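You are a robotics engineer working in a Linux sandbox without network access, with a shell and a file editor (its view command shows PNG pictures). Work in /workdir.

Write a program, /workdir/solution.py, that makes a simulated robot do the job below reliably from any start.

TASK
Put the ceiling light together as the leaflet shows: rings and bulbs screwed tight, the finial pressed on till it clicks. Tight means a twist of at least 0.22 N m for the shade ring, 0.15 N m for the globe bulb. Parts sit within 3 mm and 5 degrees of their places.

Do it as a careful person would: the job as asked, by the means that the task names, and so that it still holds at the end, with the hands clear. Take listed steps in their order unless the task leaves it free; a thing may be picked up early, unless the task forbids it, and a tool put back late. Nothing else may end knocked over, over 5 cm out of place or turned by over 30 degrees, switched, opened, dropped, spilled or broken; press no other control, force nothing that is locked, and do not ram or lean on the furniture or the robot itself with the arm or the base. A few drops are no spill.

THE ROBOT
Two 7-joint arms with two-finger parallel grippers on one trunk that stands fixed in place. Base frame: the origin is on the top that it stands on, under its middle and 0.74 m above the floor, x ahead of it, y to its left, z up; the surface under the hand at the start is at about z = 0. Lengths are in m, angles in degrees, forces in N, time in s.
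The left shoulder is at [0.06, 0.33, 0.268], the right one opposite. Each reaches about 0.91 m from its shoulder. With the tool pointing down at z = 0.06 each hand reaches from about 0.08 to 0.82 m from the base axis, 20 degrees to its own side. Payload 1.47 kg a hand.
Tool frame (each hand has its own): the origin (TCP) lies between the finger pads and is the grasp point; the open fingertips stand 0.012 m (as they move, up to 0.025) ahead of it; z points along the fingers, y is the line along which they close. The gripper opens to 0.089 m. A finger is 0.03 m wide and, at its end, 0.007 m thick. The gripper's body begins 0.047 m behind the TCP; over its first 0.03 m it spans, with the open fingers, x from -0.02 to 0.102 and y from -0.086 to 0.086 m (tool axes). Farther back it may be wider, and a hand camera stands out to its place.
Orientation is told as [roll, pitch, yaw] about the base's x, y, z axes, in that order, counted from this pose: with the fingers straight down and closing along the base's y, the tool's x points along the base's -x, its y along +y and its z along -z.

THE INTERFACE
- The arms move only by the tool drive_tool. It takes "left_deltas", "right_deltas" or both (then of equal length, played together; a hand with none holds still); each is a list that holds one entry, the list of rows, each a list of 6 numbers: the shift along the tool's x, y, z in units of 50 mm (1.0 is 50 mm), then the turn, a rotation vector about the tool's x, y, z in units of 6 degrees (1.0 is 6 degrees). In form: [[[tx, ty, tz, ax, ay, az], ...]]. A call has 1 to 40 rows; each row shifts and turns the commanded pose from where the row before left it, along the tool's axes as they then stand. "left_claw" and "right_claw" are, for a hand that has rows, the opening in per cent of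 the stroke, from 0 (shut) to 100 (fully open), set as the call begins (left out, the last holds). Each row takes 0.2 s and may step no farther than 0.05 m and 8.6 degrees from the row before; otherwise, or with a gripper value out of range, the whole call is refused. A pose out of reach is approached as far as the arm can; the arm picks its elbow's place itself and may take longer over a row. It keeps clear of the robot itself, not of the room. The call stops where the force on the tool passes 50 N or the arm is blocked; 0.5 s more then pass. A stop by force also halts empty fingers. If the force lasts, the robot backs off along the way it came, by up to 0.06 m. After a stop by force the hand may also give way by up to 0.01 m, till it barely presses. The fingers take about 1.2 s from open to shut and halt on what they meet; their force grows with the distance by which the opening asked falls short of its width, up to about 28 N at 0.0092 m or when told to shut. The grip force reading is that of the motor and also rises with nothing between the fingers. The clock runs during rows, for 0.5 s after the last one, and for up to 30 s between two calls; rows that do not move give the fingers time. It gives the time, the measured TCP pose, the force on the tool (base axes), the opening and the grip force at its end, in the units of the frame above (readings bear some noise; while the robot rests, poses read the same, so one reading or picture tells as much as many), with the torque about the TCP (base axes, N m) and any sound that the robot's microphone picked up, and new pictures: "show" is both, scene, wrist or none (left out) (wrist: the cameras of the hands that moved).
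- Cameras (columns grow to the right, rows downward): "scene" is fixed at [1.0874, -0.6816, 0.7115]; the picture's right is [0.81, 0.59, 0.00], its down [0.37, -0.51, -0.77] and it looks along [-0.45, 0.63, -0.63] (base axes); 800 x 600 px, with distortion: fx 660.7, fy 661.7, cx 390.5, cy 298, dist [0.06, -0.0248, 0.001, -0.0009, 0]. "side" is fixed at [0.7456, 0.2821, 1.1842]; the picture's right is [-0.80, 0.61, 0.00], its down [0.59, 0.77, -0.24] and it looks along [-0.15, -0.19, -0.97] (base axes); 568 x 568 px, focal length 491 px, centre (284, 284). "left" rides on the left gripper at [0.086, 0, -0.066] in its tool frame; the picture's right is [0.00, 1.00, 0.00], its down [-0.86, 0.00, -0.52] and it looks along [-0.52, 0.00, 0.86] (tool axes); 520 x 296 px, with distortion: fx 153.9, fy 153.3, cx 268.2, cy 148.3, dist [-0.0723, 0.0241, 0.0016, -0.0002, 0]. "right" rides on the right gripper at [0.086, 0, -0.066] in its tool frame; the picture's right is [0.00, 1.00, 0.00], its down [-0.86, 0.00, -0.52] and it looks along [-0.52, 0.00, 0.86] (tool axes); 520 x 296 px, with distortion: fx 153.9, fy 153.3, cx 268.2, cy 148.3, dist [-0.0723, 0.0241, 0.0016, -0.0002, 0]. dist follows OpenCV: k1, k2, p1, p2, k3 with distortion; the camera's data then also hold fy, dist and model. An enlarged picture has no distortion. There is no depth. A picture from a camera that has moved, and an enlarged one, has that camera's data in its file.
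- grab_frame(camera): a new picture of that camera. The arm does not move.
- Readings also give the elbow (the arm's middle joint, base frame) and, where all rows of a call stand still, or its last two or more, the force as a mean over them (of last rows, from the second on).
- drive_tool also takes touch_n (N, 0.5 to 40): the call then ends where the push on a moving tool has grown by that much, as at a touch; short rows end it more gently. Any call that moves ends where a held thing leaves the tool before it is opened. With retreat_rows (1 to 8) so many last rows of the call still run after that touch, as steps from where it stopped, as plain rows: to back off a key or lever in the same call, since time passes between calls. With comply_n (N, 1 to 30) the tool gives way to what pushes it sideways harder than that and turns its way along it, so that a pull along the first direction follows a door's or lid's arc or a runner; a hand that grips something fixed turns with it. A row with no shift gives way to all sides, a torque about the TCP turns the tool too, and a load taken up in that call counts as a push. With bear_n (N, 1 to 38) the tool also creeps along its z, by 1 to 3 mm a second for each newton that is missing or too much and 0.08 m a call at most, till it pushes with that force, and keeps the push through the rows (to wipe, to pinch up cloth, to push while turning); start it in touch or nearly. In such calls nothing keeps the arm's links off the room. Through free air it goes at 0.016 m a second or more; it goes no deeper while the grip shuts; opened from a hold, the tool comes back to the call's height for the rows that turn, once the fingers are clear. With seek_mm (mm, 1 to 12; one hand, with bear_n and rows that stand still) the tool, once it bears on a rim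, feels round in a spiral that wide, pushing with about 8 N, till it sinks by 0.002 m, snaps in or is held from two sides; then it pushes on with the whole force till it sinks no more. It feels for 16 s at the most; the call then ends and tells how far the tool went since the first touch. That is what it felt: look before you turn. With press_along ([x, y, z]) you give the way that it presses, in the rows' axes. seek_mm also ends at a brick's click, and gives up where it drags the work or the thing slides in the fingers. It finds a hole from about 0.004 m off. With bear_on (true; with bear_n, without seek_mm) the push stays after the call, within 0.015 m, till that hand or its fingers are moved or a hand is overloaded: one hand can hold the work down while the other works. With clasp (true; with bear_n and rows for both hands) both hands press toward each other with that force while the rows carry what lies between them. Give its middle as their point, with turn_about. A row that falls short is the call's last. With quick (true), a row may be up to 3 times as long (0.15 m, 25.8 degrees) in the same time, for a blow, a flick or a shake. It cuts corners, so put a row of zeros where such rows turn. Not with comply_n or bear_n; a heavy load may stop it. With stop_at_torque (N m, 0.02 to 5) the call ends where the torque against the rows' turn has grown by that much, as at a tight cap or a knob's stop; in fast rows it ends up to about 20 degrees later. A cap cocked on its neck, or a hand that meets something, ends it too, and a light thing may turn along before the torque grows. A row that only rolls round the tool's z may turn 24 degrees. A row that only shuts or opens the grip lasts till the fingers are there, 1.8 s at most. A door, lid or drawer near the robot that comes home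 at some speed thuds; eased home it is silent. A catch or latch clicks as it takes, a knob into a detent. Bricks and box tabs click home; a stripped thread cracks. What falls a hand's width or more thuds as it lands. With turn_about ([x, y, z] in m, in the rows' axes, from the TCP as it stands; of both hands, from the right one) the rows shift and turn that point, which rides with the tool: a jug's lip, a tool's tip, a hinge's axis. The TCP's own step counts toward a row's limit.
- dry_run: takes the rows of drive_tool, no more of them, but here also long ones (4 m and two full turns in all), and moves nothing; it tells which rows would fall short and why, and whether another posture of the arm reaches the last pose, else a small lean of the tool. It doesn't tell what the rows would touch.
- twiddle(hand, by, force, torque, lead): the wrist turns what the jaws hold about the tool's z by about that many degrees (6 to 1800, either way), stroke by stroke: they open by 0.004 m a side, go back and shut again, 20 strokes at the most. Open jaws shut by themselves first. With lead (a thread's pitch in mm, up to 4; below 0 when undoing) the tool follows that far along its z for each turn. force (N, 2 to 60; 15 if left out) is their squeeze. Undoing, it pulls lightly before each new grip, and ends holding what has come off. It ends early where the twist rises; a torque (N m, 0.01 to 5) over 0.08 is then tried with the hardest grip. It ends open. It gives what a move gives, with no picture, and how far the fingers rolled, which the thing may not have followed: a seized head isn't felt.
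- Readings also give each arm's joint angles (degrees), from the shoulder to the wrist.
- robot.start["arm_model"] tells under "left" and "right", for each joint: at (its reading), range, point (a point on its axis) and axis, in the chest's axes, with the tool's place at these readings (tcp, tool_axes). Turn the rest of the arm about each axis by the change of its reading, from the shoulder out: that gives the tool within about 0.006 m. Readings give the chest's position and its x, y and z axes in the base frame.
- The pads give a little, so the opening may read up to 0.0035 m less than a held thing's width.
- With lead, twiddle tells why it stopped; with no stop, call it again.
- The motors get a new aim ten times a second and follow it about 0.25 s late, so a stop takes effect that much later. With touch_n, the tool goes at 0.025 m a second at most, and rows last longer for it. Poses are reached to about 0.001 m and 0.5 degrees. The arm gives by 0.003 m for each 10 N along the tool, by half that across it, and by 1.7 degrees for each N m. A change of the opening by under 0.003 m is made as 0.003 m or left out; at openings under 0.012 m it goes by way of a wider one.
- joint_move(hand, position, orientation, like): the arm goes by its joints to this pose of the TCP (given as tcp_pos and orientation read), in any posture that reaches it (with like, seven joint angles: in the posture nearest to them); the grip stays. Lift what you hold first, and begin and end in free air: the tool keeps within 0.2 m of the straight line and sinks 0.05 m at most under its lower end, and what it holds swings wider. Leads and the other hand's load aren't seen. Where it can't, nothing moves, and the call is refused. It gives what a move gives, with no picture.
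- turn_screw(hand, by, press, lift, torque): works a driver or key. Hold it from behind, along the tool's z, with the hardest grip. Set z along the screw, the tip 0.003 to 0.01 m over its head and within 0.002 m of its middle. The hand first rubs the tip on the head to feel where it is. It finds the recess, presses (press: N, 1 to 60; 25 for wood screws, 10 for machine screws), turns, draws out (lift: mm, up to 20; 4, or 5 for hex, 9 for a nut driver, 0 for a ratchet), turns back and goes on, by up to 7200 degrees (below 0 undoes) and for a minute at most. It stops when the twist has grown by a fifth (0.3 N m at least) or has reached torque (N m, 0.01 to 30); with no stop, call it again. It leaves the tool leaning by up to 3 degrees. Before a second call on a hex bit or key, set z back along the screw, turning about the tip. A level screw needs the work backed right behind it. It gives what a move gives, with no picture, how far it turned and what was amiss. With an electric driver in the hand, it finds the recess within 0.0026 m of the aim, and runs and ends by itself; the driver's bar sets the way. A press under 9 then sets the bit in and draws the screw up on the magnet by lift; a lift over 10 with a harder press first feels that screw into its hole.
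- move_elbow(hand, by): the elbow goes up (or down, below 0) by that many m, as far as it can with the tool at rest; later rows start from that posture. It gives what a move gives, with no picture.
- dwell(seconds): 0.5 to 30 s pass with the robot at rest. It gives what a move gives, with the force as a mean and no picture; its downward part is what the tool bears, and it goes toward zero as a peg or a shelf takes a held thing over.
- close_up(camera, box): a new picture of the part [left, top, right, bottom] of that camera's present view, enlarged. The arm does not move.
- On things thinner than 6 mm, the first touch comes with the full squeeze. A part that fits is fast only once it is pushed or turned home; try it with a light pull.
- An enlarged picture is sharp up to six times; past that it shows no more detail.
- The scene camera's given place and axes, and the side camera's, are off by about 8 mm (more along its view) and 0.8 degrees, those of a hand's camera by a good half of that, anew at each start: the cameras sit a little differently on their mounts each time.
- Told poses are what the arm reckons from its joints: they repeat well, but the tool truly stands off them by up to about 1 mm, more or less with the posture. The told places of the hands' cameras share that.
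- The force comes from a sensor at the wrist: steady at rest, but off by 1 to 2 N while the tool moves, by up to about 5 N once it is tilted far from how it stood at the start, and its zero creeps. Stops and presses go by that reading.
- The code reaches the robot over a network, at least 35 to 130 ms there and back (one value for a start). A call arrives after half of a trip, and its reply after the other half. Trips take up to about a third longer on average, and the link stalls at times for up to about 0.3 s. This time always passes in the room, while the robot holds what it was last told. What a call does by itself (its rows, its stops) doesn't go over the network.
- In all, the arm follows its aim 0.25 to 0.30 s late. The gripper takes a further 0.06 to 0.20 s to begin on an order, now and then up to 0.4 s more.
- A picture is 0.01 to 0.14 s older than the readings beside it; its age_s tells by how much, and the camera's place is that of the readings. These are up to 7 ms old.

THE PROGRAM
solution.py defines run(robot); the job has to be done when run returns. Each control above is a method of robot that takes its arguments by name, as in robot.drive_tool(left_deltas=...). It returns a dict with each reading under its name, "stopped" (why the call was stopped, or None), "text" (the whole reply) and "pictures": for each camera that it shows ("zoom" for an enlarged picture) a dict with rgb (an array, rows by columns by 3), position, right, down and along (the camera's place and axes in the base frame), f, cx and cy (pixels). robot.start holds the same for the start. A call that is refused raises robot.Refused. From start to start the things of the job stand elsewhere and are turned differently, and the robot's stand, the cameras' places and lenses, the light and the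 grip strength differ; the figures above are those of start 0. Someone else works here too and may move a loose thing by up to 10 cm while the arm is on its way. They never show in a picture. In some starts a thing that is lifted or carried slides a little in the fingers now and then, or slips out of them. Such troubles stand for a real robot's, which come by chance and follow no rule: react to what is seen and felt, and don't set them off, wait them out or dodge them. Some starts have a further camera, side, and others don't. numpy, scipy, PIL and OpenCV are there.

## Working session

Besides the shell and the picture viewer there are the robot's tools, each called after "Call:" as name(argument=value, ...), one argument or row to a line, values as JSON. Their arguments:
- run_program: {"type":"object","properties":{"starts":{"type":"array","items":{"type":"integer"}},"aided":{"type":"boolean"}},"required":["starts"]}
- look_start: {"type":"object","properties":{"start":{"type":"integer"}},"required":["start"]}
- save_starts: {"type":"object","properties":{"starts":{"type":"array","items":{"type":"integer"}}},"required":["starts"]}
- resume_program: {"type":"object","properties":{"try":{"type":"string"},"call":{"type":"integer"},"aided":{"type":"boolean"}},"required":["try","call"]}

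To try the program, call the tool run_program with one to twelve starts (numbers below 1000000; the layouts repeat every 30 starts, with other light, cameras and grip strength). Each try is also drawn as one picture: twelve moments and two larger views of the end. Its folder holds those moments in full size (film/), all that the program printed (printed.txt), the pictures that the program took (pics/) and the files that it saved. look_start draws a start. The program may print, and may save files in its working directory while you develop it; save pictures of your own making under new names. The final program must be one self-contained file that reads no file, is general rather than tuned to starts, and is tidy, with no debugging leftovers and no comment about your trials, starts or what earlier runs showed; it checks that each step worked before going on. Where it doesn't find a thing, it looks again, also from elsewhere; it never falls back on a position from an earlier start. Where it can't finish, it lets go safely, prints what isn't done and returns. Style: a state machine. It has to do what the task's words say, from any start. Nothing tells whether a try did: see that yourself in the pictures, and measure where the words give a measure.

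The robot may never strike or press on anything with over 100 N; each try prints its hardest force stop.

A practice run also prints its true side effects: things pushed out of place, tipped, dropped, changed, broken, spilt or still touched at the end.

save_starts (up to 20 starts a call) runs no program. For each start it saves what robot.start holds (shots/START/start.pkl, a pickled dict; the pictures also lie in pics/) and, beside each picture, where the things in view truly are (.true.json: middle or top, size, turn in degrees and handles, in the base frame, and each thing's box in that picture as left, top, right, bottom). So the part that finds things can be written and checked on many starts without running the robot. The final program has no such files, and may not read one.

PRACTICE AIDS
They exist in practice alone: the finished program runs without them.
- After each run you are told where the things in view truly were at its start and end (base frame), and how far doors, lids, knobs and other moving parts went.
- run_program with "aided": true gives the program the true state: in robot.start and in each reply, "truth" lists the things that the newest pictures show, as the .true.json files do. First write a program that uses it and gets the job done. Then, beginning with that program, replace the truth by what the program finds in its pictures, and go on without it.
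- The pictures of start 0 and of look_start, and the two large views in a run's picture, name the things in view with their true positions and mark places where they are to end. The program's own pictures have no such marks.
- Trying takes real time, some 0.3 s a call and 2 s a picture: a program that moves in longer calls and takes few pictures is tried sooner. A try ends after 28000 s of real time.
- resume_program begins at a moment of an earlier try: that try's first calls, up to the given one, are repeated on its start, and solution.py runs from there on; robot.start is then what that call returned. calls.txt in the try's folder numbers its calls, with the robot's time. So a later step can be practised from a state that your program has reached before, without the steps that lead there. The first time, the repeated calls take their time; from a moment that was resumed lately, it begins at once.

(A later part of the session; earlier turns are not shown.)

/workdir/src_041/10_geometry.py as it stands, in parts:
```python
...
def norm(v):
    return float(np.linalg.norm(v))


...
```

Call:
run_program(
  starts=[191,162,163,164,165,166,167,168,169,170,171,172],
  aided=true,
)

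```text
start 191: the program ran to its end; ended at 1011 s after 592 calls; force stops 0; side effects: none; picture: runs/041_start191/film.png
truly, at the start (base frame, m): socket sleeve middle [0.723, 0.076, 0.029], turned 90.0 degrees; enamel shade middle [0.646, -0.369, 0.028], turned -128.0 degrees; socket sleeve middle [0.701, -0.152, 0.029], turned -108.0 degrees; enamel shade middle [0.36, -0.32, 0.023], turned 71.0 degrees; socket sleeve middle [0.506, -0.217, 0.029], turned 62.0 degrees; enamel shade middle [0.407, 0.409, 0.028], turned 76.0 degrees; stem tube middle [0.425, -0.185, 0.053], turned 90.0 degrees; shade ring middle [0.595, 0.325, 0.02], turned 90.0 degrees; shade ring middle [0.646, 0.465, 0.02], turned 27.0 degrees; shade ring middle [0.68, 0.325, 0.02], turned 90.0 degrees; globe bulb middle [0.665, 0.235, 0.05], turned 90.0 degrees; globe bulb middle [0.565, 0.235, 0.05], turned 90.0 degrees; globe bulb middle [0.481, 0.269, 0.031], turned -81.0 degrees; finial middle [0.722, 0.127, 0.023], turned -158.0 degrees; light leaflet middle [0.232, 0.025, 0.133], turned 80.0 degrees; lamp canopy middle [0.55, 0.03, 0.068], turned 90.0 degrees
truly, at the end (base frame, m): socket sleeve middle [0.599, 0.111, 0.049], turned 133.0 degrees; enamel shade middle [0.456, 0.034, 0.081], turned -9.0 degrees; socket sleeve middle [0.456, 0.034, 0.049], turned -110.0 degrees; enamel shade middle [0.596, -0.051, 0.081], turned 24.0 degrees; socket sleeve middle [0.596, -0.051, 0.049], turned 45.0 degrees; enamel shade middle [0.599, 0.111, 0.081], turned 72.0 degrees; stem tube middle [0.55, 0.031, 0.073], turned 53.0 degrees; shade ring middle [0.599, 0.111, 0.077], turned 140.0 degrees; shade ring middle [0.456, 0.033, 0.077], turned 178.0 degrees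; shade ring middle [0.595, -0.052, 0.077], turned -129.0 degrees; globe bulb middle [0.456, 0.033, 0.109], turned 172.0 degrees; globe bulb middle [0.599, 0.111, 0.109], turned -78.0 degrees; globe bulb middle [0.595, -0.052, 0.109], turned 148.0 degrees; finial middle [0.55, 0.031, 0.131], turned 108.0 degrees; drop cloth middle [0.222, 0.59, 0.025], its own corners [[0.142, 0.687, 0.007], [0.19, 0.593, 0.001], [0.141, 0.512, 0.04], [0.304, 0.586, 0.003]], 16% lying open

start 162: the program ran to its end; ended at 1086 s after 582 calls; force stops 0; side effects: none; picture: runs/041_start162/film.png
truly, at the start (base frame, m): socket sleeve middle [0.62, -0.235, 0.029], turned 90.0 degrees; enamel shade middle [0.615, -0.403, 0.028], turned -35.0 degrees; socket sleeve middle [0.538, -0.235, 0.029], turned 90.0 degrees; enamel shade middle [0.327, -0.363, 0.026], turned 79.0 degrees; socket sleeve middle [0.46, -0.294, 0.029], turned 5.0 degrees; enamel shade middle [0.355, 0.35, 0.028], turned 58.0 degrees; stem tube middle [0.375, -0.235, 0.053], turned 90.0 degrees; shade ring middle [0.545, 0.275, 0.02], turned 90.0 degrees; shade ring middle [0.557, 0.404, 0.02], turned -127.0 degrees; shade ring middle [0.63, 0.275, 0.02], turned 90.0 degrees; globe bulb middle [0.615, 0.185, 0.05], turned 90.0 degrees; globe bulb middle [0.355, 0.202, 0.031], turned -81.0 degrees; globe bulb middle [0.415, 0.185, 0.05], turned 90.0 degrees; finial middle [0.649, 0.342, 0.023], turned -84.0 degrees; lamp canopy middle [0.5, -0.02, 0.068], turned 90.0 degrees; light leaflet middle [0.171, 0.015, 0.133], turned 87.0 degrees
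truly, at the end (base frame, m): socket sleeve middle [0.542, -0.105, 0.049], turned 85.0 degrees; enamel shade middle [0.543, -0.104, 0.081], turned 22.0 degrees; socket sleeve middle [0.408, -0.013, 0.049], turned 130.0 degrees; enamel shade middle [0.408, -0.013, 0.081], turned 28.0 degrees; socket sleeve middle [0.555, 0.058, 0.049], turned 76.0 degrees; enamel shade middle [0.555, 0.057, 0.081], turned -65.0 degrees; stem tube middle [0.502, -0.02, 0.073], turned 139.0 degrees; shade ring middle [0.554, 0.057, 0.077], turned 55.0 degrees; shade ring middle [0.542, -0.105, 0.077], turned -152.0 degrees; shade ring middle [0.408, -0.014, 0.077], turned -86.0 degrees; globe bulb middle [0.408, -0.014, 0.109], turned -96.0 degrees; globe bulb middle [0.554, 0.057, 0.109], turned 111.0 degrees; globe bulb middle [0.542, -0.105, 0.109], turned -22.0 degrees; finial middle [0.502, -0.021, 0.131], turned 75.0 degrees; drop cloth middle [0.172, 0.54, 0.025], its own corners [[0.092, 0.637, 0.007], [0.14, 0.543, 0.001], [0.091, 0.462, 0.04], [0.254, 0.536, 0.003]], 16% lying open

start 163: the program ran to its end; ended at 1053 s after 574 calls; force stops 0; side effects: none; picture: runs/041_start163/film.png
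truly, at the start (base frame, m): socket sleeve middle [0.714, -0.077, 0.029], turned -11.0 degrees; enamel shade middle [0.658, -0.301, 0.028], turned -143.0 degrees; socket sleeve middle [0.588, -0.085, 0.029], turned 90.0 degrees; enamel shade middle [0.446, -0.32, 0.025], turned -133.0 degrees; socket sleeve middle [0.506, -0.085, 0.029], turned 90.0 degrees; enamel shade middle [0.457, 0.546, 0.028], turned 75.0 degrees; stem tube middle [0.425, -0.085, 0.053], turned 90.0 degrees; shade ring middle [0.595, 0.425, 0.02], turned 90.0 degrees; shade ring middle [0.61, 0.563, 0.02], turned -18.0 degrees; shade ring middle [0.68, 0.425, 0.02], turned 90.0 degrees; globe bulb middle [0.665, 0.335, 0.05], turned 90.0 degrees; globe bulb middle [0.565, 0.335, 0.05], turned 90.0 degrees; globe bulb middle [0.338, 0.317, 0.019], turned -164.0 degrees; finial middle [0.679, 0.555, 0.023], turned -138.0 degrees; light leaflet middle [0.225, 0.065, 0.133], turned 93.0 degrees; lamp canopy middle [0.55, 0.13, 0.068], turned 90.0 degrees
truly, at the end (base frame, m): socket sleeve middle [0.602, 0.21, 0.049], turned 16.0 degrees; enamel shade middle [0.457, 0.135, 0.081], turned -102.0 degrees; socket sleeve middle [0.457, 0.134, 0.049], turned 102.0 degrees; enamel shade middle [0.595, 0.047, 0.081], turned -122.0 degrees; socket sleeve middle [0.595, 0.047, 0.049], turned 57.0 degrees; enamel shade middle [0.602, 0.21, 0.081], turned 176.0 degrees; stem tube middle [0.551, 0.13, 0.073], turned 26.0 degrees; shade ring middle [0.602, 0.21, 0.077], turned 34.0 degrees; shade ring middle [0.594, 0.047, 0.077], turned 15.0 degrees; shade ring middle [0.457, 0.135, 0.077], turned -101.0 degrees; globe bulb middle [0.457, 0.135, 0.109], turned -38.0 degrees; globe bulb middle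 [0.602, 0.21, 0.109], turned 81.0 degrees; globe bulb middle [0.594, 0.047, 0.109], turned 82.0 degrees; finial middle [0.551, 0.131, 0.131], turned 137.0 degrees; drop cloth middle [0.222, 0.69, 0.025], its own corners [[0.142, 0.787, 0.007], [0.19, 0.693, 0.001], [0.141, 0.612, 0.04], [0.304, 0.686, 0.003]], 16% lying open; lamp canopy middle [0.551, 0.131, 0.068], turned 87.0 degrees

start 164: the program ran to its end; ended at 1099 s after 624 calls; force stops 0; side effects: none; picture: runs/041_start164/film.png
truly, at the start (base frame, m): socket sleeve middle [0.718, -0.213, 0.029], turned -70.0 degrees; enamel shade middle [0.671, -0.402, 0.028], turned -180.0 degrees; socket sleeve middle [0.627, -0.207, 0.029], turned 44.0 degrees; enamel shade middle [0.399, -0.348, 0.028], turned 73.0 degrees; socket sleeve middle [0.506, -0.185, 0.029], turned 90.0 degrees; enamel shade middle [0.478, 0.415, 0.028], turned 178.0 degrees; stem tube middle [0.425, -0.185, 0.053], turned 90.0 degrees; shade ring middle [0.4, 0.267, 0.02], turned -16.0 degrees; shade ring middle [0.648, 0.504, 0.008], turned -175.0 degrees; shade ring middle [0.674, 0.334, 0.02], turned -136.0 degrees; globe bulb middle [0.619, 0.212, 0.031], turned -172.0 degrees; globe bulb middle [0.565, 0.235, 0.05], turned 90.0 degrees; globe bulb middle [0.509, 0.302, 0.031], turned 47.0 degrees; finial middle [0.68, 0.412, 0.029], turned 90.0 degrees; light leaflet middle [0.231, -0.022, 0.133], turned 85.0 degrees; lamp canopy middle [0.55, 0.03, 0.068], turned 90.0 degrees
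truly, at the end (base frame, m): socket sleeve middle [0.457, 0.027, 0.049], turned -70.0 degrees; enamel shade middle [0.458, 0.028, 0.081], turned -63.0 degrees; socket sleeve middle [0.599, -0.051, 0.049], turned 45.0 degrees; enamel shade middle [0.599, -0.052, 0.081], turned 27.0 degrees; socket sleeve middle [0.597, 0.111, 0.049], turned 135.0 degrees; enamel shade middle [0.597, 0.11, 0.081], turned 162.0 degrees; stem tube middle [0.551, 0.029, 0.073], turned 96.0 degrees; shade ring middle [0.599, -0.052, 0.077], turned 140.0 degrees; shade ring middle [0.597, 0.111, 0.077], turned -171.0 degrees; shade ring middle [0.457, 0.028, 0.077], turned 5.0 degrees; globe bulb middle [0.457, 0.028, 0.109], turned 169.0 degrees; globe bulb middle [0.597, 0.111, 0.109], turned -81.0 degrees; globe bulb middle [0.599, -0.052, 0.109], turned -23.0 degrees; finial middle [0.551, 0.029, 0.131], turned 21.0 degrees; drop cloth middle [0.222, 0.59, 0.025], its own corners [[0.142, 0.687, 0.007], [0.19, 0.593, 0.001], [0.141, 0.512, 0.04], [0.304, 0.586, 0.003]], 16% lying open

start 165: the program ran to its end; ended at 1121 s after 658 calls; force stops 0; side effects: none; picture: runs/041_start165/film.png
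truly, at the start (base frame, m): socket sleeve middle [0.673, -0.254, 0.029], turned -18.0 degrees; enamel shade middle [0.616, -0.432, 0.028], turned -86.0 degrees; socket sleeve middle [0.57, -0.253, 0.029], turned 67.0 degrees; enamel shade middle [0.357, -0.367, 0.028], turned -75.0 degrees; socket sleeve middle [0.456, -0.235, 0.029], turned 90.0 degrees; enamel shade middle [0.404, 0.399, 0.028], turned -8.0 degrees; stem tube middle [0.375, -0.235, 0.053], turned 90.0 degrees; shade ring middle [0.521, 0.273, 0.02], turned -55.0 degrees; shade ring middle [0.546, 0.373, 0.02], turned 57.0 degrees; shade ring middle [0.63, 0.275, 0.02], turned 90.0 degrees; globe bulb middle [0.553, 0.177, 0.031], turned -151.0 degrees; globe bulb middle [0.43, 0.259, 0.031], turned -3.0 degrees; globe bulb middle [0.273, 0.338, 0.019], turned -63.0 degrees; finial middle [0.672, 0.385, 0.023], turned 74.0 degrees; lamp canopy middle [0.5, -0.02, 0.068], turned 90.0 degrees; lamp work board middle [0.505, -0.02, 0.015], turned 90.0 degrees
truly, at the end (base frame, m): socket sleeve middle [0.547, 0.062, 0.049], turned -12.0 degrees; enamel shade middle [0.406, -0.02, 0.081], turned -13.0 degrees; socket sleeve middle [0.406, -0.019, 0.049], turned 121.0 degrees; enamel shade middle [0.547, -0.1, 0.081], turned -140.0 degrees; socket sleeve middle [0.547, -0.1, 0.049], turned 74.0 degrees; enamel shade middle [0.547, 0.062, 0.081], turned -26.0 degrees; stem tube middle [0.5, -0.019, 0.073], turned 146.0 degrees; shade ring middle [0.406, -0.019, 0.077], turned 66.0 degrees; shade ring middle [0.547, -0.101, 0.077], turned 167.0 degrees; shade ring middle [0.547, 0.062, 0.077], turned 125.0 degrees; globe bulb middle [0.406, -0.019, 0.109], turned 124.0 degrees; globe bulb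 middle [0.547, 0.062, 0.109], turned 49.0 degrees; globe bulb middle [0.547, -0.101, 0.109], turned 141.0 degrees; finial middle [0.5, -0.019, 0.131], turned 84.0 degrees; drop cloth middle [0.172, 0.54, 0.025], its own corners [[0.092, 0.637, 0.007], [0.14, 0.543, 0.001], [0.091, 0.462, 0.04], [0.254, 0.536, 0.003]], 16% lying open

start 166: the program ran to its end; ended at 1079 s after 611 calls; force stops 0; side effects: none; picture: runs/041_start166/film.png
truly, at the start (base frame, m): socket sleeve middle [0.626, -0.214, 0.029], turned -1.0 degrees; enamel shade middle [0.601, -0.414, 0.028], turned -120.0 degrees; socket sleeve middle [0.538, -0.235, 0.029], turned 90.0 degrees; enamel shade middle [0.393, -0.441, 0.028], turned 19.0 degrees; socket sleeve middle [0.469, -0.219, 0.029], turned -95.0 degrees; enamel shade middle [0.33, 0.315, 0.027], turned 156.0 degrees; stem tube middle [0.375, -0.235, 0.053], turned 90.0 degrees; shade ring middle [0.473, 0.282, 0.02], turned -7.0 degrees; shade ring middle [0.501, 0.373, 0.02], turned -27.0 degrees; shade ring middle [0.63, 0.275, 0.02], turned 90.0 degrees; globe bulb middle [0.615, 0.185, 0.05], turned 90.0 degrees; globe bulb middle [0.515, 0.185, 0.05], turned 90.0 degrees; globe bulb middle [0.565, 0.266, 0.031], turned 4.0 degrees; finial middle [0.63, 0.362, 0.029], turned 90.0 degrees; light leaflet middle [0.208, -0.066, 0.133], turned 91.0 degrees; lamp canopy middle [0.5, -0.02, 0.068], turned 90.0 degrees
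truly, at the end (base frame, m): socket sleeve middle [0.546, -0.103, 0.049], turned 12.0 degrees; enamel shade middle [0.407, -0.019, 0.081], turned -62.0 degrees; socket sleeve middle [0.407, -0.019, 0.049], turned 133.0 degrees; enamel shade middle [0.545, -0.104, 0.081], turned 137.0 degrees; socket sleeve middle [0.549, 0.059, 0.049], turned -21.0 degrees; enamel shade middle [0.549, 0.058, 0.081], turned -158.0 degrees; stem tube middle [0.501, -0.021, 0.073], turned 103.0 degrees; shade ring middle [0.545, -0.104, 0.077], turned 135.0 degrees; shade ring middle [0.406, -0.019, 0.077], turned 128.0 degrees; shade ring middle [0.549, 0.059, 0.077], turned 171.0 degrees; globe bulb middle [0.406, -0.019, 0.109], turned -85.0 degrees; globe bulb middle [0.549, 0.059, 0.109], turned 158.0 degrees; globe bulb middle [0.545, -0.104, 0.109], turned 52.0 degrees; finial middle [0.5, -0.021, 0.131], turned 12.0 degrees; drop cloth middle [0.172, 0.54, 0.025], its own corners [[0.092, 0.637, 0.007], [0.14, 0.543, 0.001], [0.091, 0.462, 0.04], [0.254, 0.536, 0.003]], 16% lying open

start 167: the program ran to its end; ended at 999 s after 611 calls; force stops 0; side effects: none; picture: runs/041_start167/film.png
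truly, at the start (base frame, m): socket sleeve middle [0.709, -0.155, 0.029], turned -175.0 degrees; enamel shade middle [0.582, -0.374, 0.028], turned -171.0 degrees; socket sleeve middle [0.588, -0.185, 0.029], turned 90.0 degrees; enamel shade middle [0.387, -0.309, 0.028], turned -36.0 degrees; socket sleeve middle [0.501, -0.164, 0.029], turned 65.0 degrees; enamel shade middle [0.467, 0.385, 0.028], turned 90.0 degrees; stem tube middle [0.425, -0.185, 0.053], turned 90.0 degrees; shade ring middle [0.595, 0.325, 0.02], turned 90.0 degrees; shade ring middle [0.595, 0.412, 0.02], turned 90.0 degrees; shade ring middle [0.68, 0.325, 0.02], turned 90.0 degrees; globe bulb middle [0.434, 0.259, 0.031], turned -163.0 degrees; globe bulb middle [0.528, 0.257, 0.031], turned -170.0 degrees; globe bulb middle [0.355, 0.28, 0.019], turned 177.0 degrees; finial middle [0.676, 0.467, 0.023], turned 34.0 degrees; light leaflet middle [0.242, 0.111, 0.133], turned 90.0 degrees; lamp canopy middle [0.55, 0.03, 0.068], turned 90.0 degrees
truly, at the end (base frame, m): socket sleeve middle [0.6, 0.111, 0.049], turned 179.0 degrees; enamel shade middle [0.457, 0.033, 0.081], turned -53.0 degrees; socket sleeve middle [0.596, -0.052, 0.049], turned 88.0 degrees; enamel shade middle [0.596, -0.052, 0.081], turned -97.0 degrees; socket sleeve middle [0.457, 0.033, 0.049], turned 73.0 degrees; enamel shade middle [0.6, 0.111, 0.081], turned 87.0 degrees; stem tube middle [0.551, 0.031, 0.073], turned 143.0 degrees; shade ring middle [0.6, 0.11, 0.077], turned 155.0 degrees; shade ring middle [0.457, 0.033, 0.077], turned -134.0 degrees; shade ring middle [0.596, -0.052, 0.077], turned -130.0 degrees; globe bulb middle [0.457, 0.033, 0.109], turned 114.0 degrees; globe bulb middle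 [0.6, 0.11, 0.109], turned 143.0 degrees; globe bulb middle [0.596, -0.052, 0.109], turned -51.0 degrees; finial middle [0.551, 0.03, 0.131], turned -111.0 degrees; drop cloth middle [0.222, 0.59, 0.025], its own corners [[0.142, 0.687, 0.007], [0.19, 0.593, 0.001], [0.141, 0.512, 0.04], [0.304, 0.586, 0.003]], 16% lying open

start 168: the program ran to its end; ended at 1100 s after 623 calls; force stops 0; side effects: none; picture: runs/041_start168/film.png
truly, at the start (base frame, m): socket sleeve middle [0.717, -0.185, 0.029], turned -75.0 degrees; enamel shade middle [0.669, -0.329, 0.028], turned -35.0 degrees; socket sleeve middle [0.634, -0.167, 0.029], turned -27.0 degrees; enamel shade middle [0.42, -0.344, 0.028], turned -141.0 degrees; socket sleeve middle [0.506, -0.185, 0.029], turned 90.0 degrees; enamel shade middle [0.378, 0.374, 0.026], turned -87.0 degrees; stem tube middle [0.425, -0.185, 0.053], turned 90.0 degrees; shade ring middle [0.595, 0.325, 0.02], turned 90.0 degrees; shade ring middle [0.61, 0.465, 0.02], turned -7.0 degrees; shade ring middle [0.68, 0.325, 0.02], turned 90.0 degrees; globe bulb middle [0.665, 0.235, 0.05], turned 90.0 degrees; globe bulb middle [0.499, 0.271, 0.031], turned 74.0 degrees; globe bulb middle [0.404, 0.233, 0.03], turned 101.0 degrees; finial middle [0.697, 0.426, 0.023], turned 68.0 degrees; drop cloth middle [0.222, 0.59, 0.025], its own corners [[0.142, 0.687, 0.007], [0.19, 0.593, 0.001], [0.141, 0.512, 0.04], [0.304, 0.586, 0.003]], 16% lying open; lamp canopy middle [0.55, 0.03, 0.068], turned 90.0 degrees
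truly, at the end (base frame, m): socket sleeve middle [0.6, 0.109, 0.049], turned -19.0 degrees; enamel shade middle [0.456, 0.033, 0.081], turned 65.0 degrees; socket sleeve middle [0.456, 0.034, 0.049], turned 15.0 degrees; enamel shade middle [0.594, -0.054, 0.081], turned 126.0 degrees; socket sleeve middle [0.594, -0.054, 0.049], turned 87.0 degrees; enamel shade middle [0.599, 0.108, 0.081], turned -15.0 degrees; stem tube middle [0.55, 0.03, 0.073], turned 125.0 degrees; shade ring middle [0.593, -0.054, 0.077], turned -102.0 degrees; shade ring middle [0.6, 0.109, 0.077], turned 11.0 degrees; shade ring middle [0.456, 0.034, 0.077], turned -143.0 degrees; globe bulb middle [0.456, 0.034, 0.109], turned -97.0 degrees; globe bulb middle [0.6, 0.109, 0.109], turned 116.0 degrees; globe bulb middle [0.593, -0.054, 0.109], turned 83.0 degrees; finial middle [0.55, 0.03, 0.131], turned 80.0 degrees; drop cloth middle [0.222, 0.59, 0.025], its own corners [[0.142, 0.687, 0.007], [0.19, 0.593, 0.001], [0.141, 0.512, 0.04], [0.304, 0.586, 0.003]], 16% lying open

start 169: the program ran to its end; ended at 1067 s after 615 calls; force stops 0; side effects: none; picture: runs/041_start169/film.png
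truly, at the start (base frame, m): socket sleeve middle [0.615, -0.096, 0.029], turned 152.0 degrees; enamel shade middle [0.593, -0.332, 0.028], turned -53.0 degrees; socket sleeve middle [0.54, -0.167, 0.029], turned 89.0 degrees; enamel shade middle [0.42, -0.275, 0.028], turned 90.0 degrees; socket sleeve middle [0.456, -0.135, 0.029], turned 90.0 degrees; enamel shade middle [0.323, 0.407, 0.025], turned 23.0 degrees; stem tube middle [0.375, -0.135, 0.053], turned 90.0 degrees; shade ring middle [0.467, 0.296, 0.02], turned -171.0 degrees; shade ring middle [0.567, 0.552, 0.008], turned -14.0 degrees; shade ring middle [0.544, 0.364, 0.02], turned -168.0 degrees; globe bulb middle [0.611, 0.35, 0.031], turned 154.0 degrees; globe bulb middle [0.565, 0.283, 0.031], turned -15.0 degrees; globe bulb middle [0.329, 0.272, 0.028], turned 166.0 degrees; finial middle [0.673, 0.434, 0.023], turned 45.0 degrees; light leaflet middle [0.177, 0.007, 0.133], turned 90.0 degrees; lamp canopy middle [0.5, 0.08, 0.068], turned 90.0 degrees
truly, at the end (base frame, m): socket sleeve middle [0.405, 0.086, 0.049], turned -167.0 degrees; enamel shade middle [0.406, 0.086, 0.081], turned -11.0 degrees; socket sleeve middle [0.542, -0.003, 0.049], turned 116.0 degrees; enamel shade middle [0.543, -0.003, 0.081], turned 26.0 degrees; socket sleeve middle [0.55, 0.159, 0.049], turned 130.0 degrees; enamel shade middle [0.551, 0.159, 0.081], turned 91.0 degrees; stem tube middle [0.498, 0.08, 0.073], turned 43.0 degrees; shade ring middle [0.405, 0.086, 0.077], turned -110.0 degrees; shade ring middle [0.541, -0.004, 0.077], turned 21.0 degrees; shade ring middle [0.551, 0.159, 0.077], turned 167.0 degrees; globe bulb middle [0.405, 0.086, 0.109], turned -129.0 degrees; globe bulb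 middle [0.551, 0.159, 0.109], turned -180.0 degrees; globe bulb middle [0.541, -0.004, 0.109], turned 175.0 degrees; finial middle [0.499, 0.08, 0.131], turned -131.0 degrees

start 170: the program ran to its end; ended at 1052 s after 601 calls; force stops 0; side effects: none; picture: runs/041_start170/film.png
truly, at the start (base frame, m): socket sleeve middle [0.681, -0.197, 0.029], turned -124.0 degrees; enamel shade middle [0.64, -0.375, 0.028], turned 90.0 degrees; socket sleeve middle [0.603, -0.19, 0.029], turned -90.0 degrees; enamel shade middle [0.46, -0.423, 0.028], turned 2.0 degrees; socket sleeve middle [0.495, -0.199, 0.029], turned -149.0 degrees; enamel shade middle [0.472, 0.427, 0.026], turned 138.0 degrees; stem tube middle [0.425, -0.235, 0.053], turned 90.0 degrees; shade ring middle [0.574, 0.278, 0.02], turned 88.0 degrees; shade ring middle [0.617, 0.452, 0.008], turned -37.0 degrees; shade ring middle [0.68, 0.275, 0.02], turned 90.0 degrees; globe bulb middle [0.665, 0.185, 0.05], turned 90.0 degrees; globe bulb middle [0.6, 0.196, 0.031], turned -131.0 degrees; globe bulb middle [0.371, 0.209, 0.023], turned 106.0 degrees; finial middle [0.682, 0.397, 0.023], turned 127.0 degrees; lamp canopy middle [0.55, -0.02, 0.068], turned 90.0 degrees; light leaflet middle [0.24, -0.02, 0.133], turned 90.0 degrees
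truly, at the end (base frame, m): socket sleeve middle [0.457, -0.014, 0.049], turned -64.0 degrees; enamel shade middle [0.457, -0.014, 0.081], turned 143.0 degrees; socket sleeve middle [0.593, -0.103, 0.049], turned -79.0 degrees; enamel shade middle [0.592, -0.103, 0.081], turned -62.0 degrees; socket sleeve middle [0.601, 0.059, 0.049], turned -46.0 degrees; enamel shade middle [0.601, 0.06, 0.081], turned 53.0 degrees; stem tube middle [0.55, -0.02, 0.073], turned 69.0 degrees; shade ring middle [0.593, -0.103, 0.077], turned -151.0 degrees; shade ring middle [0.601, 0.059, 0.077], turned -47.0 degrees; shade ring middle [0.456, -0.015, 0.077], turned -101.0 degrees; globe bulb middle [0.456, -0.015, 0.109], turned -82.0 degrees; globe bulb middle [0.601, 0.059, 0.109], turned -147.0 degrees; globe bulb middle [0.593, -0.103, 0.109], turned -69.0 degrees; finial middle [0.55, -0.02, 0.131], turned 139.0 degrees; drop cloth middle [0.222, 0.54, 0.025], its own corners [[0.142, 0.637, 0.007], [0.19, 0.543, 0.001], [0.141, 0.462, 0.04], [0.304, 0.536, 0.003]], 16% lying open

start 171: the program ran to its end; ended at 1206 s after 655 calls; force stops 0; side effects: none; picture: runs/041_start171/film.png
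truly, at the start (base frame, m): socket sleeve middle [0.64, -0.213, 0.029], turned 113.0 degrees; enamel shade middle [0.59, -0.325, 0.028], turned 90.0 degrees; socket sleeve middle [0.548, -0.206, 0.029], turned 178.0 degrees; enamel shade middle [0.405, -0.373, 0.028], turned -172.0 degrees; socket sleeve middle [0.456, -0.185, 0.029], turned 90.0 degrees; enamel shade middle [0.394, 0.408, 0.028], turned -44.0 degrees; stem tube middle [0.375, -0.185, 0.053], turned 90.0 degrees; shade ring middle [0.545, 0.325, 0.02], turned 90.0 degrees; shade ring middle [0.549, 0.393, 0.02], turned -86.0 degrees; shade ring middle [0.63, 0.325, 0.02], turned 90.0 degrees; globe bulb middle [0.589, 0.259, 0.031], turned 10.0 degrees; globe bulb middle [0.515, 0.235, 0.05], turned 90.0 degrees; globe bulb middle [0.35, 0.213, 0.029], turned -112.0 degrees; finial middle [0.651, 0.427, 0.023], turned 13.0 degrees; light leaflet middle [0.191, 0.054, 0.133], turned 94.0 degrees; lamp canopy middle [0.5, 0.03, 0.068], turned 90.0 degrees
truly, at the end (base frame, m): socket sleeve middle [0.547, 0.112, 0.049], turned 130.0 degrees; enamel shade middle [0.407, 0.032, 0.081], turned 132.0 degrees; socket sleeve middle [0.406, 0.031, 0.049], turned 175.0 degrees; enamel shade middle [0.547, -0.05, 0.081], turned 155.0 degrees; socket sleeve middle [0.547, -0.051, 0.049], turned 134.0 degrees; enamel shade middle [0.547, 0.112, 0.081], turned 133.0 degrees; stem tube middle [0.5, 0.031, 0.073], turned 45.0 degrees; shade ring middle [0.547, 0.112, 0.077], turned -127.0 degrees; shade ring middle [0.406, 0.031, 0.077], turned 54.0 degrees; shade ring middle [0.546, -0.051, 0.077], turned 19.0 degrees; globe bulb middle [0.406, 0.031, 0.109], turned -159.0 degrees; globe bulb middle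 [0.547, 0.112, 0.109], turned 114.0 degrees; globe bulb middle [0.546, -0.051, 0.109], turned -136.0 degrees; finial middle [0.5, 0.031, 0.131], turned -171.0 degrees; drop cloth middle [0.172, 0.59, 0.025], its own corners [[0.092, 0.687, 0.007], [0.139, 0.593, 0.001], [0.09, 0.512, 0.04], [0.254, 0.586, 0.003]], 16% lying open

start 172: the program ran to its end; ended at 1063 s after 622 calls; force stops 0; side effects: none; picture: runs/041_start172/film.png
truly, at the start (base frame, m): socket sleeve middle [0.666, -0.213, 0.029], turned -41.0 degrees; enamel shade middle [0.587, -0.459, 0.028], turned -70.0 degrees; socket sleeve middle [0.588, -0.235, 0.029], turned 90.0 degrees; enamel shade middle [0.4, -0.427, 0.028], turned -164.0 degrees; socket sleeve middle [0.698, -0.302, 0.029], turned 98.0 degrees; enamel shade middle [0.425, 0.343, 0.028], turned 179.0 degrees; stem tube middle [0.425, -0.235, 0.053], turned 90.0 degrees; shade ring middle [0.595, 0.275, 0.02], turned 90.0 degrees; shade ring middle [0.61, 0.389, 0.02], turned -139.0 degrees; shade ring middle [0.68, 0.275, 0.02], turned 90.0 degrees; globe bulb middle [0.665, 0.185, 0.05], turned 90.0 degrees; globe bulb middle [0.565, 0.185, 0.05], turned 90.0 degrees; globe bulb middle [0.506, 0.177, 0.031], turned 31.0 degrees; finial middle [0.679, 0.329, 0.023], turned -133.0 degrees; light leaflet middle [0.252, 0.005, 0.133], turned 91.0 degrees; lamp canopy middle [0.55, -0.02, 0.068], turned 90.0 degrees
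truly, at the end (base frame, m): socket sleeve middle [0.594, -0.103, 0.049], turned -30.0 degrees; enamel shade middle [0.457, -0.015, 0.081], turned -92.0 degrees; socket sleeve middle [0.456, -0.014, 0.049], turned 132.0 degrees; enamel shade middle [0.593, -0.102, 0.081], turned 147.0 degrees; socket sleeve middle [0.601, 0.061, 0.049], turned 155.0 degrees; enamel shade middle [0.6, 0.06, 0.081], turned 174.0 degrees; stem tube middle [0.55, -0.019, 0.073], turned 71.0 degrees; shade ring middle [0.601, 0.06, 0.077], turned 122.0 degrees; shade ring middle [0.456, -0.015, 0.077], turned -1.0 degrees; shade ring middle [0.593, -0.103, 0.077], turned -115.0 degrees; globe bulb middle [0.456, -0.015, 0.109], turned -109.0 degrees; globe bulb middle [0.601, 0.06, 0.109], turned 156.0 degrees; globe bulb middle [0.593, -0.103, 0.109], turned -174.0 degrees; finial middle [0.55, -0.019, 0.131], turned 47.0 degrees; drop cloth middle [0.222, 0.54, 0.025], its own corners [[0.142, 0.637, 0.007], [0.19, 0.543, 0.001], [0.141, 0.462, 0.04], [0.304, 0.536, 0.003]], 16% lying open
```

```bash
cd /workdir; cat > dev/sum.sh <<'E'
cd /workdir; for d in runs/$1_*; do echo "$(basename $d) fitted $(grep -c '^Fitted' $d/printed.txt) $(grep -c 'clicked home' $d/printed.txt)click $(grep -o '[0-9.]* N m' $d/printed.txt | cut -d' ' -f1 | tr '\n' ' ') recov $(grep -c dwell $d/calls.txt) $(grep -h 'put together\|Not fitted\|Error' $d/printed.txt)"; done
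E
sh dev/sum.sh 041; grep "SETBACK\|REFUSED\|\] search\|\] set_aside\|thud\|crack\|left the" runs/041_*/printed.txt | cut -c10-170
```

```text
041_start162 fitted 14 1click 0.42 0.50 0.43 0.23 0.23 0.23  recov 0 The light is put together.
041_start163 fitted 14 1click 0.44 0.45 0.54 0.23 0.24 0.24  recov 0 The light is put together.
041_start164 fitted 14 1click 0.42 0.42 0.43 0.23 0.24 0.24  recov 1 The light is put together.
041_start165 fitted 14 1click 0.49 0.53 0.42 0.23 0.25 0.24  recov 2 The light is put together.
041_start166 fitted 14 1click 0.41 0.44 0.47 0.23 0.23 0.24  recov 0 The light is put together.
041_start167 fitted 14 1click 0.46 0.44 0.49 0.24 0.24 0.23  recov 0 The light is put together.
041_start168 fitted 14 1click 0.40 0.43 0.46 0.24 0.23 0.24  recov 1 The light is put together.
041_start169 fitted 14 1click 0.42 0.41 0.42 0.24 0.23 0.23  recov 0 The light is put together.
041_start170 fitted 14 1click 0.42 0.43 0.46 0.23 0.23 0.23  recov 1 The light is put together.
041_start171 fitted 14 1click 0.44 0.44 0.47 0.23 0.24 0.24  recov 1 The light is put together.
041_start172 fitted 14 1click 0.51 0.44 0.44 0.23 0.23 0.23  recov 2 The light is put together.
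041_start191 fitted 14 1click 0.43 0.41 0.41 0.24 0.23 0.24  recov 1 The light is put together.
start162/printed.txt:   REFUSED joint_move it found no way there; nothing moved
start164/printed.txt:   SETBACK insert the stem tube doesn't go onto its post
start165/printed.txt:   SETBACK approach the socket sleeve doesn't lie as it did
start165/printed.txt:   SETBACK approach the finial doesn't lie as it did
start165/printed.txt: [284s #168] set_aside
start167/printed.txt: [878s #539] set_aside
start168/printed.txt:   SETBACK insert the stem tube doesn't go onto its post
start169/printed.txt:   REFUSED joint_move it found no way there; nothing moved
start170/printed.txt:   SETBACK approach the socket sleeve doesn't lie as it did
start171/printed.txt:   SETBACK approach the socket sleeve doesn't lie as it did
start172/printed.txt:     #66 {} z 0.1013 F [-0.1, 0.1, 0.3] Tz 0.0 w 0.0032 ['stopped in row 5 (right hand): the held thing left the tool; the commanded pose is
start172/printed.txt:   SETBACK grasp stopped in row 5 (right hand): the held thing left the tool; the commanded pose is now the measured one
start172/printed.txt:   SETBACK insert the stem tube doesn't go onto its post
start191/printed.txt:   SETBACK approach the finial doesn't lie as it did
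```

```bash
cd /workdir; for s in 164 168 172; do awk '/PICK stem/{f=1} f{print} /Fitted: stem/{f=0}' runs/041_start$s/printed.txt | grep -v "approach\|follow\|grasp$\|release\|check$" | cut -c1-250; done; grep -c "seek_mm" runs/04[01]_*/printed.txt | cut -d: -f2 | tr '\n' ' '
```

```text
== PICK stem tube right [ 424.4 -186.2   53. ] tilt 0 cost 3.8 lean 0>0 yaw 105 open 0.038
 [208s #118] carry
   load [-0.7 -0.4 13.5] slant 0.5 w 0.0165 at [ 425.2 -183.6  210.4] err [ 0.2  1.4 20.4] tilt 0.4/1 sup 0.44
   register 0.74 yaw 0.2 at [550.4  30.1  68.4] err [0.4 0.1 0.4] tilt 0.0/0
   load [ 0.3  0.  15.4] slant 0.6 w 0.0165 at [550.1  28.9 183.7] err [ 0.1  0.9 17.7] tilt 0.6/0 sup 0.71
 [214s #125] insert
     #125 {'touch_n': 4} z 0.1274 F [-0.3, 0.0, 0.3] Tz 0.01 w 0.0165 ['stopped in row 21 (right hand): the force on the tool changed by as much as was asked; the commanded pose now ']
     #126 {'bear_n': 7, 'seek_mm': 4} z 0.1267 F [-1.8, -0.5, 7.2] Tz 0.01 w 0.0165 ['the right tool went since the first touch: [-0.0008, -0.0009, -0.0006]']
     #127 {'touch_n': 4} z 0.1268 F [-0.3, 0.3, 0.3] Tz 0.0 w 0.0165 ['stopped in row 2 (right hand): the force on the tool changed by as much as was asked; the commanded pose now l']
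     #128 {'bear_n': 7, 'seek_mm': 6} z 0.1262 F [-3.0, 7.3, 6.1] Tz -0.01 w 0.0165 ['the right tool went since the first touch: [0.002, 0.0012, -0.0006]']
     #129 {'touch_n': 4} z 0.1261 F [-0.3, 0.2, 0.6] Tz 0.0 w 0.0165 ['stopped in row 2 (right hand): the force on the tool changed by as much as was asked; the commanded pose now l']
   SETBACK insert the stem tube doesn't go onto its post
 [256s #130] recover
   found stem tube at [550.6  30.1  72.6] err [-0.4  0.1 -0.4] tilt 0.0/0 sup 0.34
 [263s #138] choose
== PICK stem tube right [550.6  30.1  72.6] tilt 0 cost 7.4 lean 0>0 yaw 120 open 0.038
 [284s #150] carry
   load [-0.1 -0.6 13.3] slant 0.6 w 0.0168 at [551.7  30.6 209. ] err [0.7 0.6 0. ] tilt 0.5/0 sup 0.89
   register 0.77 yaw 2.9 at [551.5  30.7  68.3] err [0.5 0.7 0.3] tilt 0.0/0
   load [ 0.8 -0.1 12.8] slant 1.0 w 0.0168 at [550.   29.3 185.6] err [1.  0.3 0.6] tilt 0.7/0 sup 0.89
 [288s #157] insert
     #157 {'touch_n': 4} z 0.1072 F [0.0, 0.1, 0.3] Tz 0.0 w 0.0168 ['stopped in row 28 (right hand): the force on the tool changed by as much as was asked; the commanded pose now ']
   inserted 0.1 lean 1>-60 yaw 120 post [0. 0.]
   register 0.71 yaw 2.9 at [551.5  30.5  68.5] err [0.5 0.5 0.5] tilt 0.0/0
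Fitted: stem tube, seated.
== PICK stem tube right [ 424.  -186.9   53. ] tilt 0 cost 3.8 lean 0>0 yaw -75 open 0.038
 [206s #118] carry
   load [-1.7 -0.4 13.8] slant 1.5 w 0.0168 at [ 425.3 -186.9  211.1] err [ 0.3 -1.9 26.1] tilt 1.3/1 sup 0.62
   register 0.73 yaw 0.0 at [550.3  29.7  68.5] err [ 0.3 -0.3  0.5] tilt 0.0/0
   load [ 0.  -0.4 12.9] slant 1.1 w 0.0168 at [548.8  29.7 185.7] err [-0.2 -0.3 26.7] tilt 1.5/2 sup 0.74
 [213s #125] insert
     #125 {'touch_n': 4} z 0.134 F [-0.4, -0.8, 0.2] Tz 0.01 w 0.0168 ['stopped in row 20 (right hand): the force on the tool changed by as much as was asked; the commanded pose now ']
     #126 {'bear_n': 7, 'seek_mm': 4} z 0.1327 F [1.0, 1.4, 4.4] Tz 0.01 w 0.0164 ['the right tool went since the first touch: [-0.0006, -0.0021, -0.0014]']
     #127 {'touch_n': 4} z 0.1327 F [-0.2, -0.6, -0.2] Tz 0.0 w 0.0164 ['stopped in row 2 (right hand): the force on the tool changed by as much as was asked; the commanded pose now l']
     #128 {'bear_n': 7, 'seek_mm': 6} z 0.1324 F [-0.7, -0.2, 0.1] Tz 0.0 w 0.0168 ['the right tool went since the first touch: [-0.0011, -0.0007, -0.0003]', 'stopped in row 2 (right hand): it sank and bears again, or is held from two sides; the comm
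     #129 {'touch_n': 4} z 0.1323 F [-0.7, -0.3, 0.3] Tz 0.01 w 0.0168 ['stopped in row 3 (right hand): the force on the tool changed by as much as was asked; the commanded pose now l']
   SETBACK insert the stem tube doesn't go onto its post
 [245s #130] recover
   found stem tube at [550.2  27.9  67.9] err [ 0.2 -0.1 -5.1] tilt 0.0/0 sup 0.23
 [251s #138] choose
== PICK stem tube right [550.2  27.9  67.9] tilt 0 cost 7.5 lean 0>0 yaw -90 open 0.038
 [273s #150] carry
   load [-1.   0.1  9.1] slant 0.2 w 0.0176 at [549.9  27.5 215.5] err [-0.1 -1.5 -0.5] tilt 0.2/0 sup 0.88
   register 0.76 yaw 0.9 at [550.1  29.   68.3] err [0.1 0.  0.3] tilt 0.0/0
   load [-0.1  0.1  7.6] slant 0.5 w 0.0176 at [550.4  31.  187.1] err [0.4 0.  1.1] tilt 0.4/0 sup 0.96
 [278s #157] insert
     #157 {'touch_n': 4} z 0.1029 F [0.1, -0.6, 0.0] Tz 0.0 w 0.0176 ['stopped in row 28 (right hand): the force on the tool changed by as much as was asked; the commanded pose now ']
   inserted 1.0 lean 0>-142 yaw -105 post [0. 0.]
   register 0.72 yaw 0.9 at [550.2  28.9  68.2] err [ 0.2 -0.1  0.2] tilt 0.0/0
Fitted: stem tube, seated.
== PICK stem tube right [ 424.7 -236.1   53. ] tilt 0 cost 3.8 lean 0>0 yaw -90 open 0.038
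 [225s #134] carry
   load [-0.2 -0.9 13.3] slant 0.1 w 0.018 at [ 423.5 -236.2  210.5] err [-0.5 -1.2 23.5] tilt 0.1/0 sup 0.45
   register 0.69 yaw 0.2 at [549.7 -20.2  68. ] err [-0.3 -0.2  0. ] tilt 0.0/0
   load [-0.3 -0.9 15.4] slant 1.2 w 0.018 at [549.9 -20.5 183. ] err [-1.1 -0.5 21. ] tilt 1.1/0 sup 0.67
 [232s #141] insert
     #141 {'touch_n': 4} z 0.1303 F [-0.7, -0.1, 0.9] Tz -0.01 w 0.018 ['stopped in row 20 (right hand): the force on the tool changed by as much as was asked; the commanded pose now ']
     #142 {'bear_n': 7, 'seek_mm': 4} z 0.1297 F [-0.6, 0.2, 0.7] Tz -0.01 w 0.018 ['the right tool went since the first touch: [-0.0011, -0.002, -0.0005]', 'stopped in row 2 (right hand): it sank and bears again, or is held from two sides; the comma
     #143 {'touch_n': 4} z 0.1297 F [-0.6, 0.0, 0.9] Tz -0.02 w 0.018 ['stopped in row 2 (right hand): the force on the tool changed by as much as was asked; the commanded pose now l']
     #144 {'bear_n': 7, 'seek_mm': 6} z 0.1295 F [-0.5, 0.0, 0.7] Tz -0.01 w 0.018 ['the right tool went since the first touch: [0.0016, 0.0017, -0.0003]', 'stopped in row 2 (right hand): it sank and bears again, or is held from two sides; the comman
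     #145 {'touch_n': 4} z 0.1295 F [-0.3, 0.1, 0.6] Tz -0.01 w 0.018 ['stopped in row 2 (right hand): the force on the tool changed by as much as was asked; the commanded pose now l']
   SETBACK insert the stem tube doesn't go onto its post
 [255s #146] recover
   found stem tube at [552.1 -19.1  67.8] err [ 1.1  0.9 -5.2] tilt 0.0/0 sup 0.33
 [261s #154] choose
== PICK stem tube right [552.1 -19.1  67.8] tilt 0 cost 7.5 lean 0>0 yaw -150 open 0.038
 [283s #166] carry
   load [ 2.5 -0.7 14.5] slant 6.3 w 0.018 at [549.5 -19.6 209.1] err [-0.5  0.4 -6.9] tilt 6.3/0 sup 0.68
   register 0.74 yaw 0.4 at [550.7 -20.1  67.9] err [-0.3 -0.1 -0.1] tilt 0.0/0
   load [ 6.3 -1.6 11.7] slant 8.6 w 0.018 at [552.1 -18.5 188.2] err [ 2.1  2.5 -3.8] tilt 2.3/7 sup 0.71
 [288s #173] insert
     #173 {'touch_n': 4} z 0.1932 F [-0.3, 0.2, -0.2] Tz -0.02 w 0.018 ['stopped in row 7 (right hand): the force on the tool changed by as much as was asked; the commanded pose now l']
     #174 {'bear_n': 7, 'seek_mm': 4} z 0.1721 F [0.2, 0.6, 0.5] Tz 0.0 w 0.018 ['the right tool went since the first touch: [0.001, 0.0007, -0.0051]', 'stopped in row 2 (right hand): it sank and bears again, or is held from two sides; the commanded 
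     #175 {'touch_n': 4} z 0.1432 F [2.6, 2.8, -1.9] Tz -0.01 w 0.018 ['stopped in row 8 (right hand): the force on the tool changed by as much as was asked; the commanded pose now l']
     #176 {'bear_n': 7, 'seek_mm': 6} z 0.1015 F [-0.6, 0.0, 1.7] Tz -0.01 w 0.018 ['the right tool went since the first touch: [0.0014, 0.0024, -0.0001]', 'stopped in row 2 (right hand): it sank and bears again, or is held from two sides; the comman
   inserted -3.1 lean 8>35 yaw -150 post [0. 0.]
   register 0.68 yaw 0.6 at [550.6 -19.2  68. ] err [-0.4 -0.2 -0. ] tilt 0.0/0
Fitted: stem tube, seated.
1 1 1 0 1 0 1 1 0 0 2 0 3 2 4 0 1 0 3 2 2 3 5 0 
```

```bash
cd /workdir; python - <<'E'
import glob,re,numpy as np
n=0
for f in sorted(glob.glob('/workdir/runs/0[2-4][0145689]_*/printed.txt')):
    if f.split('/')[-2]<'024': continue
    k=None
    for l in open(f):
        if l.startswith('== PICK'): k=' '.join(l.split()[2:4])
        m=re.match(r'   load \[(.*?)\] slant (\S+) .* err \[(.*?)\] tilt (\S+)/(\S+) sup (\S+)',l)
        if m:
            n+=1;e=np.array(m[3].split(),float)
            if np.linalg.norm(e)>4 or abs(float(m[4])-float(m[5]))>6 and float(m[4])<150 and float(m[5])<150: print(f.split('/')[-2],k,e,m[4],m[5],m[6])
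print(n)
E
python dev/show.py 2>&1 | head -3; head -30 dev/show.py
```

```text
024_start17 socket sleeve [2.4 0.9 6.1] 4.3 1 0.41
024_start17 stem tube [ 2.7 -2.5 -2.4] 2.0 0 0.79
024_start35 stem tube [-0.3  4.  -1.5] 1.7 0 0.82
024_start39 globe bulb [ 1.4 -0.4  2.4] 88.2 79 0.57
024_start39 globe bulb [ 1.9  5.2 -0.2] 1.5 11 0.80
024_start42 finial left [-1.   1.9 -3.9] 3.6 3 0.67
028_start30 shade ring [1.7 0.7 3.8] 2.5 1 0.41
028_start34 finial left [-2.2 -4.2 -1.1] 4.1 1 0.60
028_start34 globe bulb [-0.4  4.1  0.1] 76.9 78 0.33
028_start36 finial left [-2.9 -3.5 -0.6] 1.3 2 0.56
028_start46 globe bulb [0.5 0.6 5.1] 79.4 65 0.36
028_start46 globe bulb [ 4.4  3.4 -1. ] 1.5 14 0.81
029_start41 globe bulb [-1.5  4.1  0.9] 76.9 79 0.39
029_start49 globe bulb [-1.3 -0.   3.8] 78.2 60 0.16
029_start49 globe bulb [-2.4  2.8  0.4] 8.8 19 0.63
029_start67 finial left [-0.6  2.  -4. ] 2.1 2 0.59
029_start69 globe bulb [-2.2  5.1  2. ] 79.1 78 0.31
036_start120 globe bulb [-2.7  3.5  0. ] 1.0 0 0.56
036_start131 finial left [-2.5 -3.6 -0.8] 3.8 1 0.54
040_start155 globe bulb [ 2.  -0.1  3. ] 70.3 62 0.62
040_start156 finial left [-0.8 -0.  -4.2] 0.5 2 0.45
041_start164 stem tube [ 0.2  1.4 20.4] 0.4 1 0.44
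041_start164 stem tube [ 0.1  0.9 17.7] 0.6 0 0.71
041_start167 globe bulb [-0.9 -3.9  0.2] 0.5 0 0.58
041_start168 stem tube [ 0.3 -1.9 26.1] 1.3 1 0.62
041_start168 stem tube [-0.2 -0.3 26.7] 1.5 2 0.74
041_start172 stem tube [-0.5 -1.2 23.5] 0.1 0 0.45
041_start172 stem tube [-1.1 -0.5 21. ] 1.1 0 0.67
041_start172 stem tube [-0.5  0.4 -6.9] 6.3 0 0.68
041_start172 stem tube [ 2.1  2.5 -3.8] 2.3 7 0.71
041_start172 globe bulb [-4.6 -0.8 -0.7] 0.3 0 0.41
1825
Traceback (most recent call last):
  File "/workdir/dev/show.py", line 10, in <module>
    for d in sorted(glob.glob(f'/workdir/runs/{args[0]}_start*'),key=lambda d:int(d.split('start')[1])):
"""show.py RUNPREFIX [starts] [-a]: one line per pick (only unusual ones without -a)"""
import sys,re,glob
al='-a' in sys.argv;args=[a for a in sys.argv[1:] if a!='-a']
def vec(s,k):
    m=re.search(k+r' ?\[([^\]]*)\]',s);return [float(x) for x in m.group(1).replace(',',' ').split()] if m else None
def mag(s,k):
    v=vec(s,k);return f'{(v[0]**2+v[1]**2)**.5:.1f}' if v else ''
def g(p,s):
    m=re.search(p,s);return m.group(1) if m else ''
for d in sorted(glob.glob(f'/workdir/runs/{args[0]}_start*'),key=lambda d:int(d.split('start')[1])):
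    if args[1:] and d.split('start')[1] not in args[1:]: continue
    rows=[['']];t='';tw=[];low=[]
    for l in open(d+'/printed.txt'):
        l=l.replace('np.float64(','').rstrip();s=l.strip();r=rows[-1];sup=g(r'sup 0?([\d.]+)',s)
        if not s: continue
        if re.match(r'\[\d+s',s):
            t=g(r'(#\d+)',s)
            if s.split()[-1] in('search','press','survey','relocate'): r.append(s.split()[-1]+('!' if s.endswith(('search','relocate')) else ''))
        elif s.startswith('== PICK'): rows.append([t+' '+g(r'(\w+ [lr])\w+ \[',s)+' '+','.join(f'{x:.0f}' for x in vec(s,''))+' t'+g(r'tilt (\d+)',s)+' l'+g(r'lean (\d+)',s)])
        elif s.startswith('lamp'): r.append(g(r'(leaflet.*?\])',s))
        elif s.startswith('follow'): r.append('f'+('None' if 'None' in s else mag(s,'err'))+'/'+sup+'!'*(float(sup)<.5))
        elif s.startswith('found') and len(rows)>1: r.append('found!'+s.split(' at ')[0][-6:]+' '+','.join(f'{x:.0f}' for x in vec(s,'at'))+' e'+mag(s,'err'))
        elif s.startswith('found') and mag(s,'err') and float(mag(s,'err'))>3: r.append('!'+s[:90])
        elif s.startswith('load'): r.append('L'+mag(s,'err')+'/'+sup+'!'*(float(sup)<.5))
        elif s.startswith('register'):
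            if float(s.split()[1])<.55: r.append('reg!'+s.split()[1])
        elif s.startswith('inserted'): r.append('ins'+s.split()[1]+' l'+g(r'lean (\d+)',s))
        elif s.startswith('tighten'):
            v=re.findall(r'-?\d\.\d+',s.split(' z ')[0]);r.append(f"T{s.split()[1][0]}{len(v)}:{v[-1] if v else ''}"+'!'*('False' in s));tw+=v[-1:]
        elif s.startswith('checked'): r.append('chk'+mag(s,'off')+f",{vec(s,'off')[2]} t"+g(r'tilt ([\d.]+)',s)+'/'+sup+' n'+s.split()[-1]+'!'*(float(sup)<.45))
```

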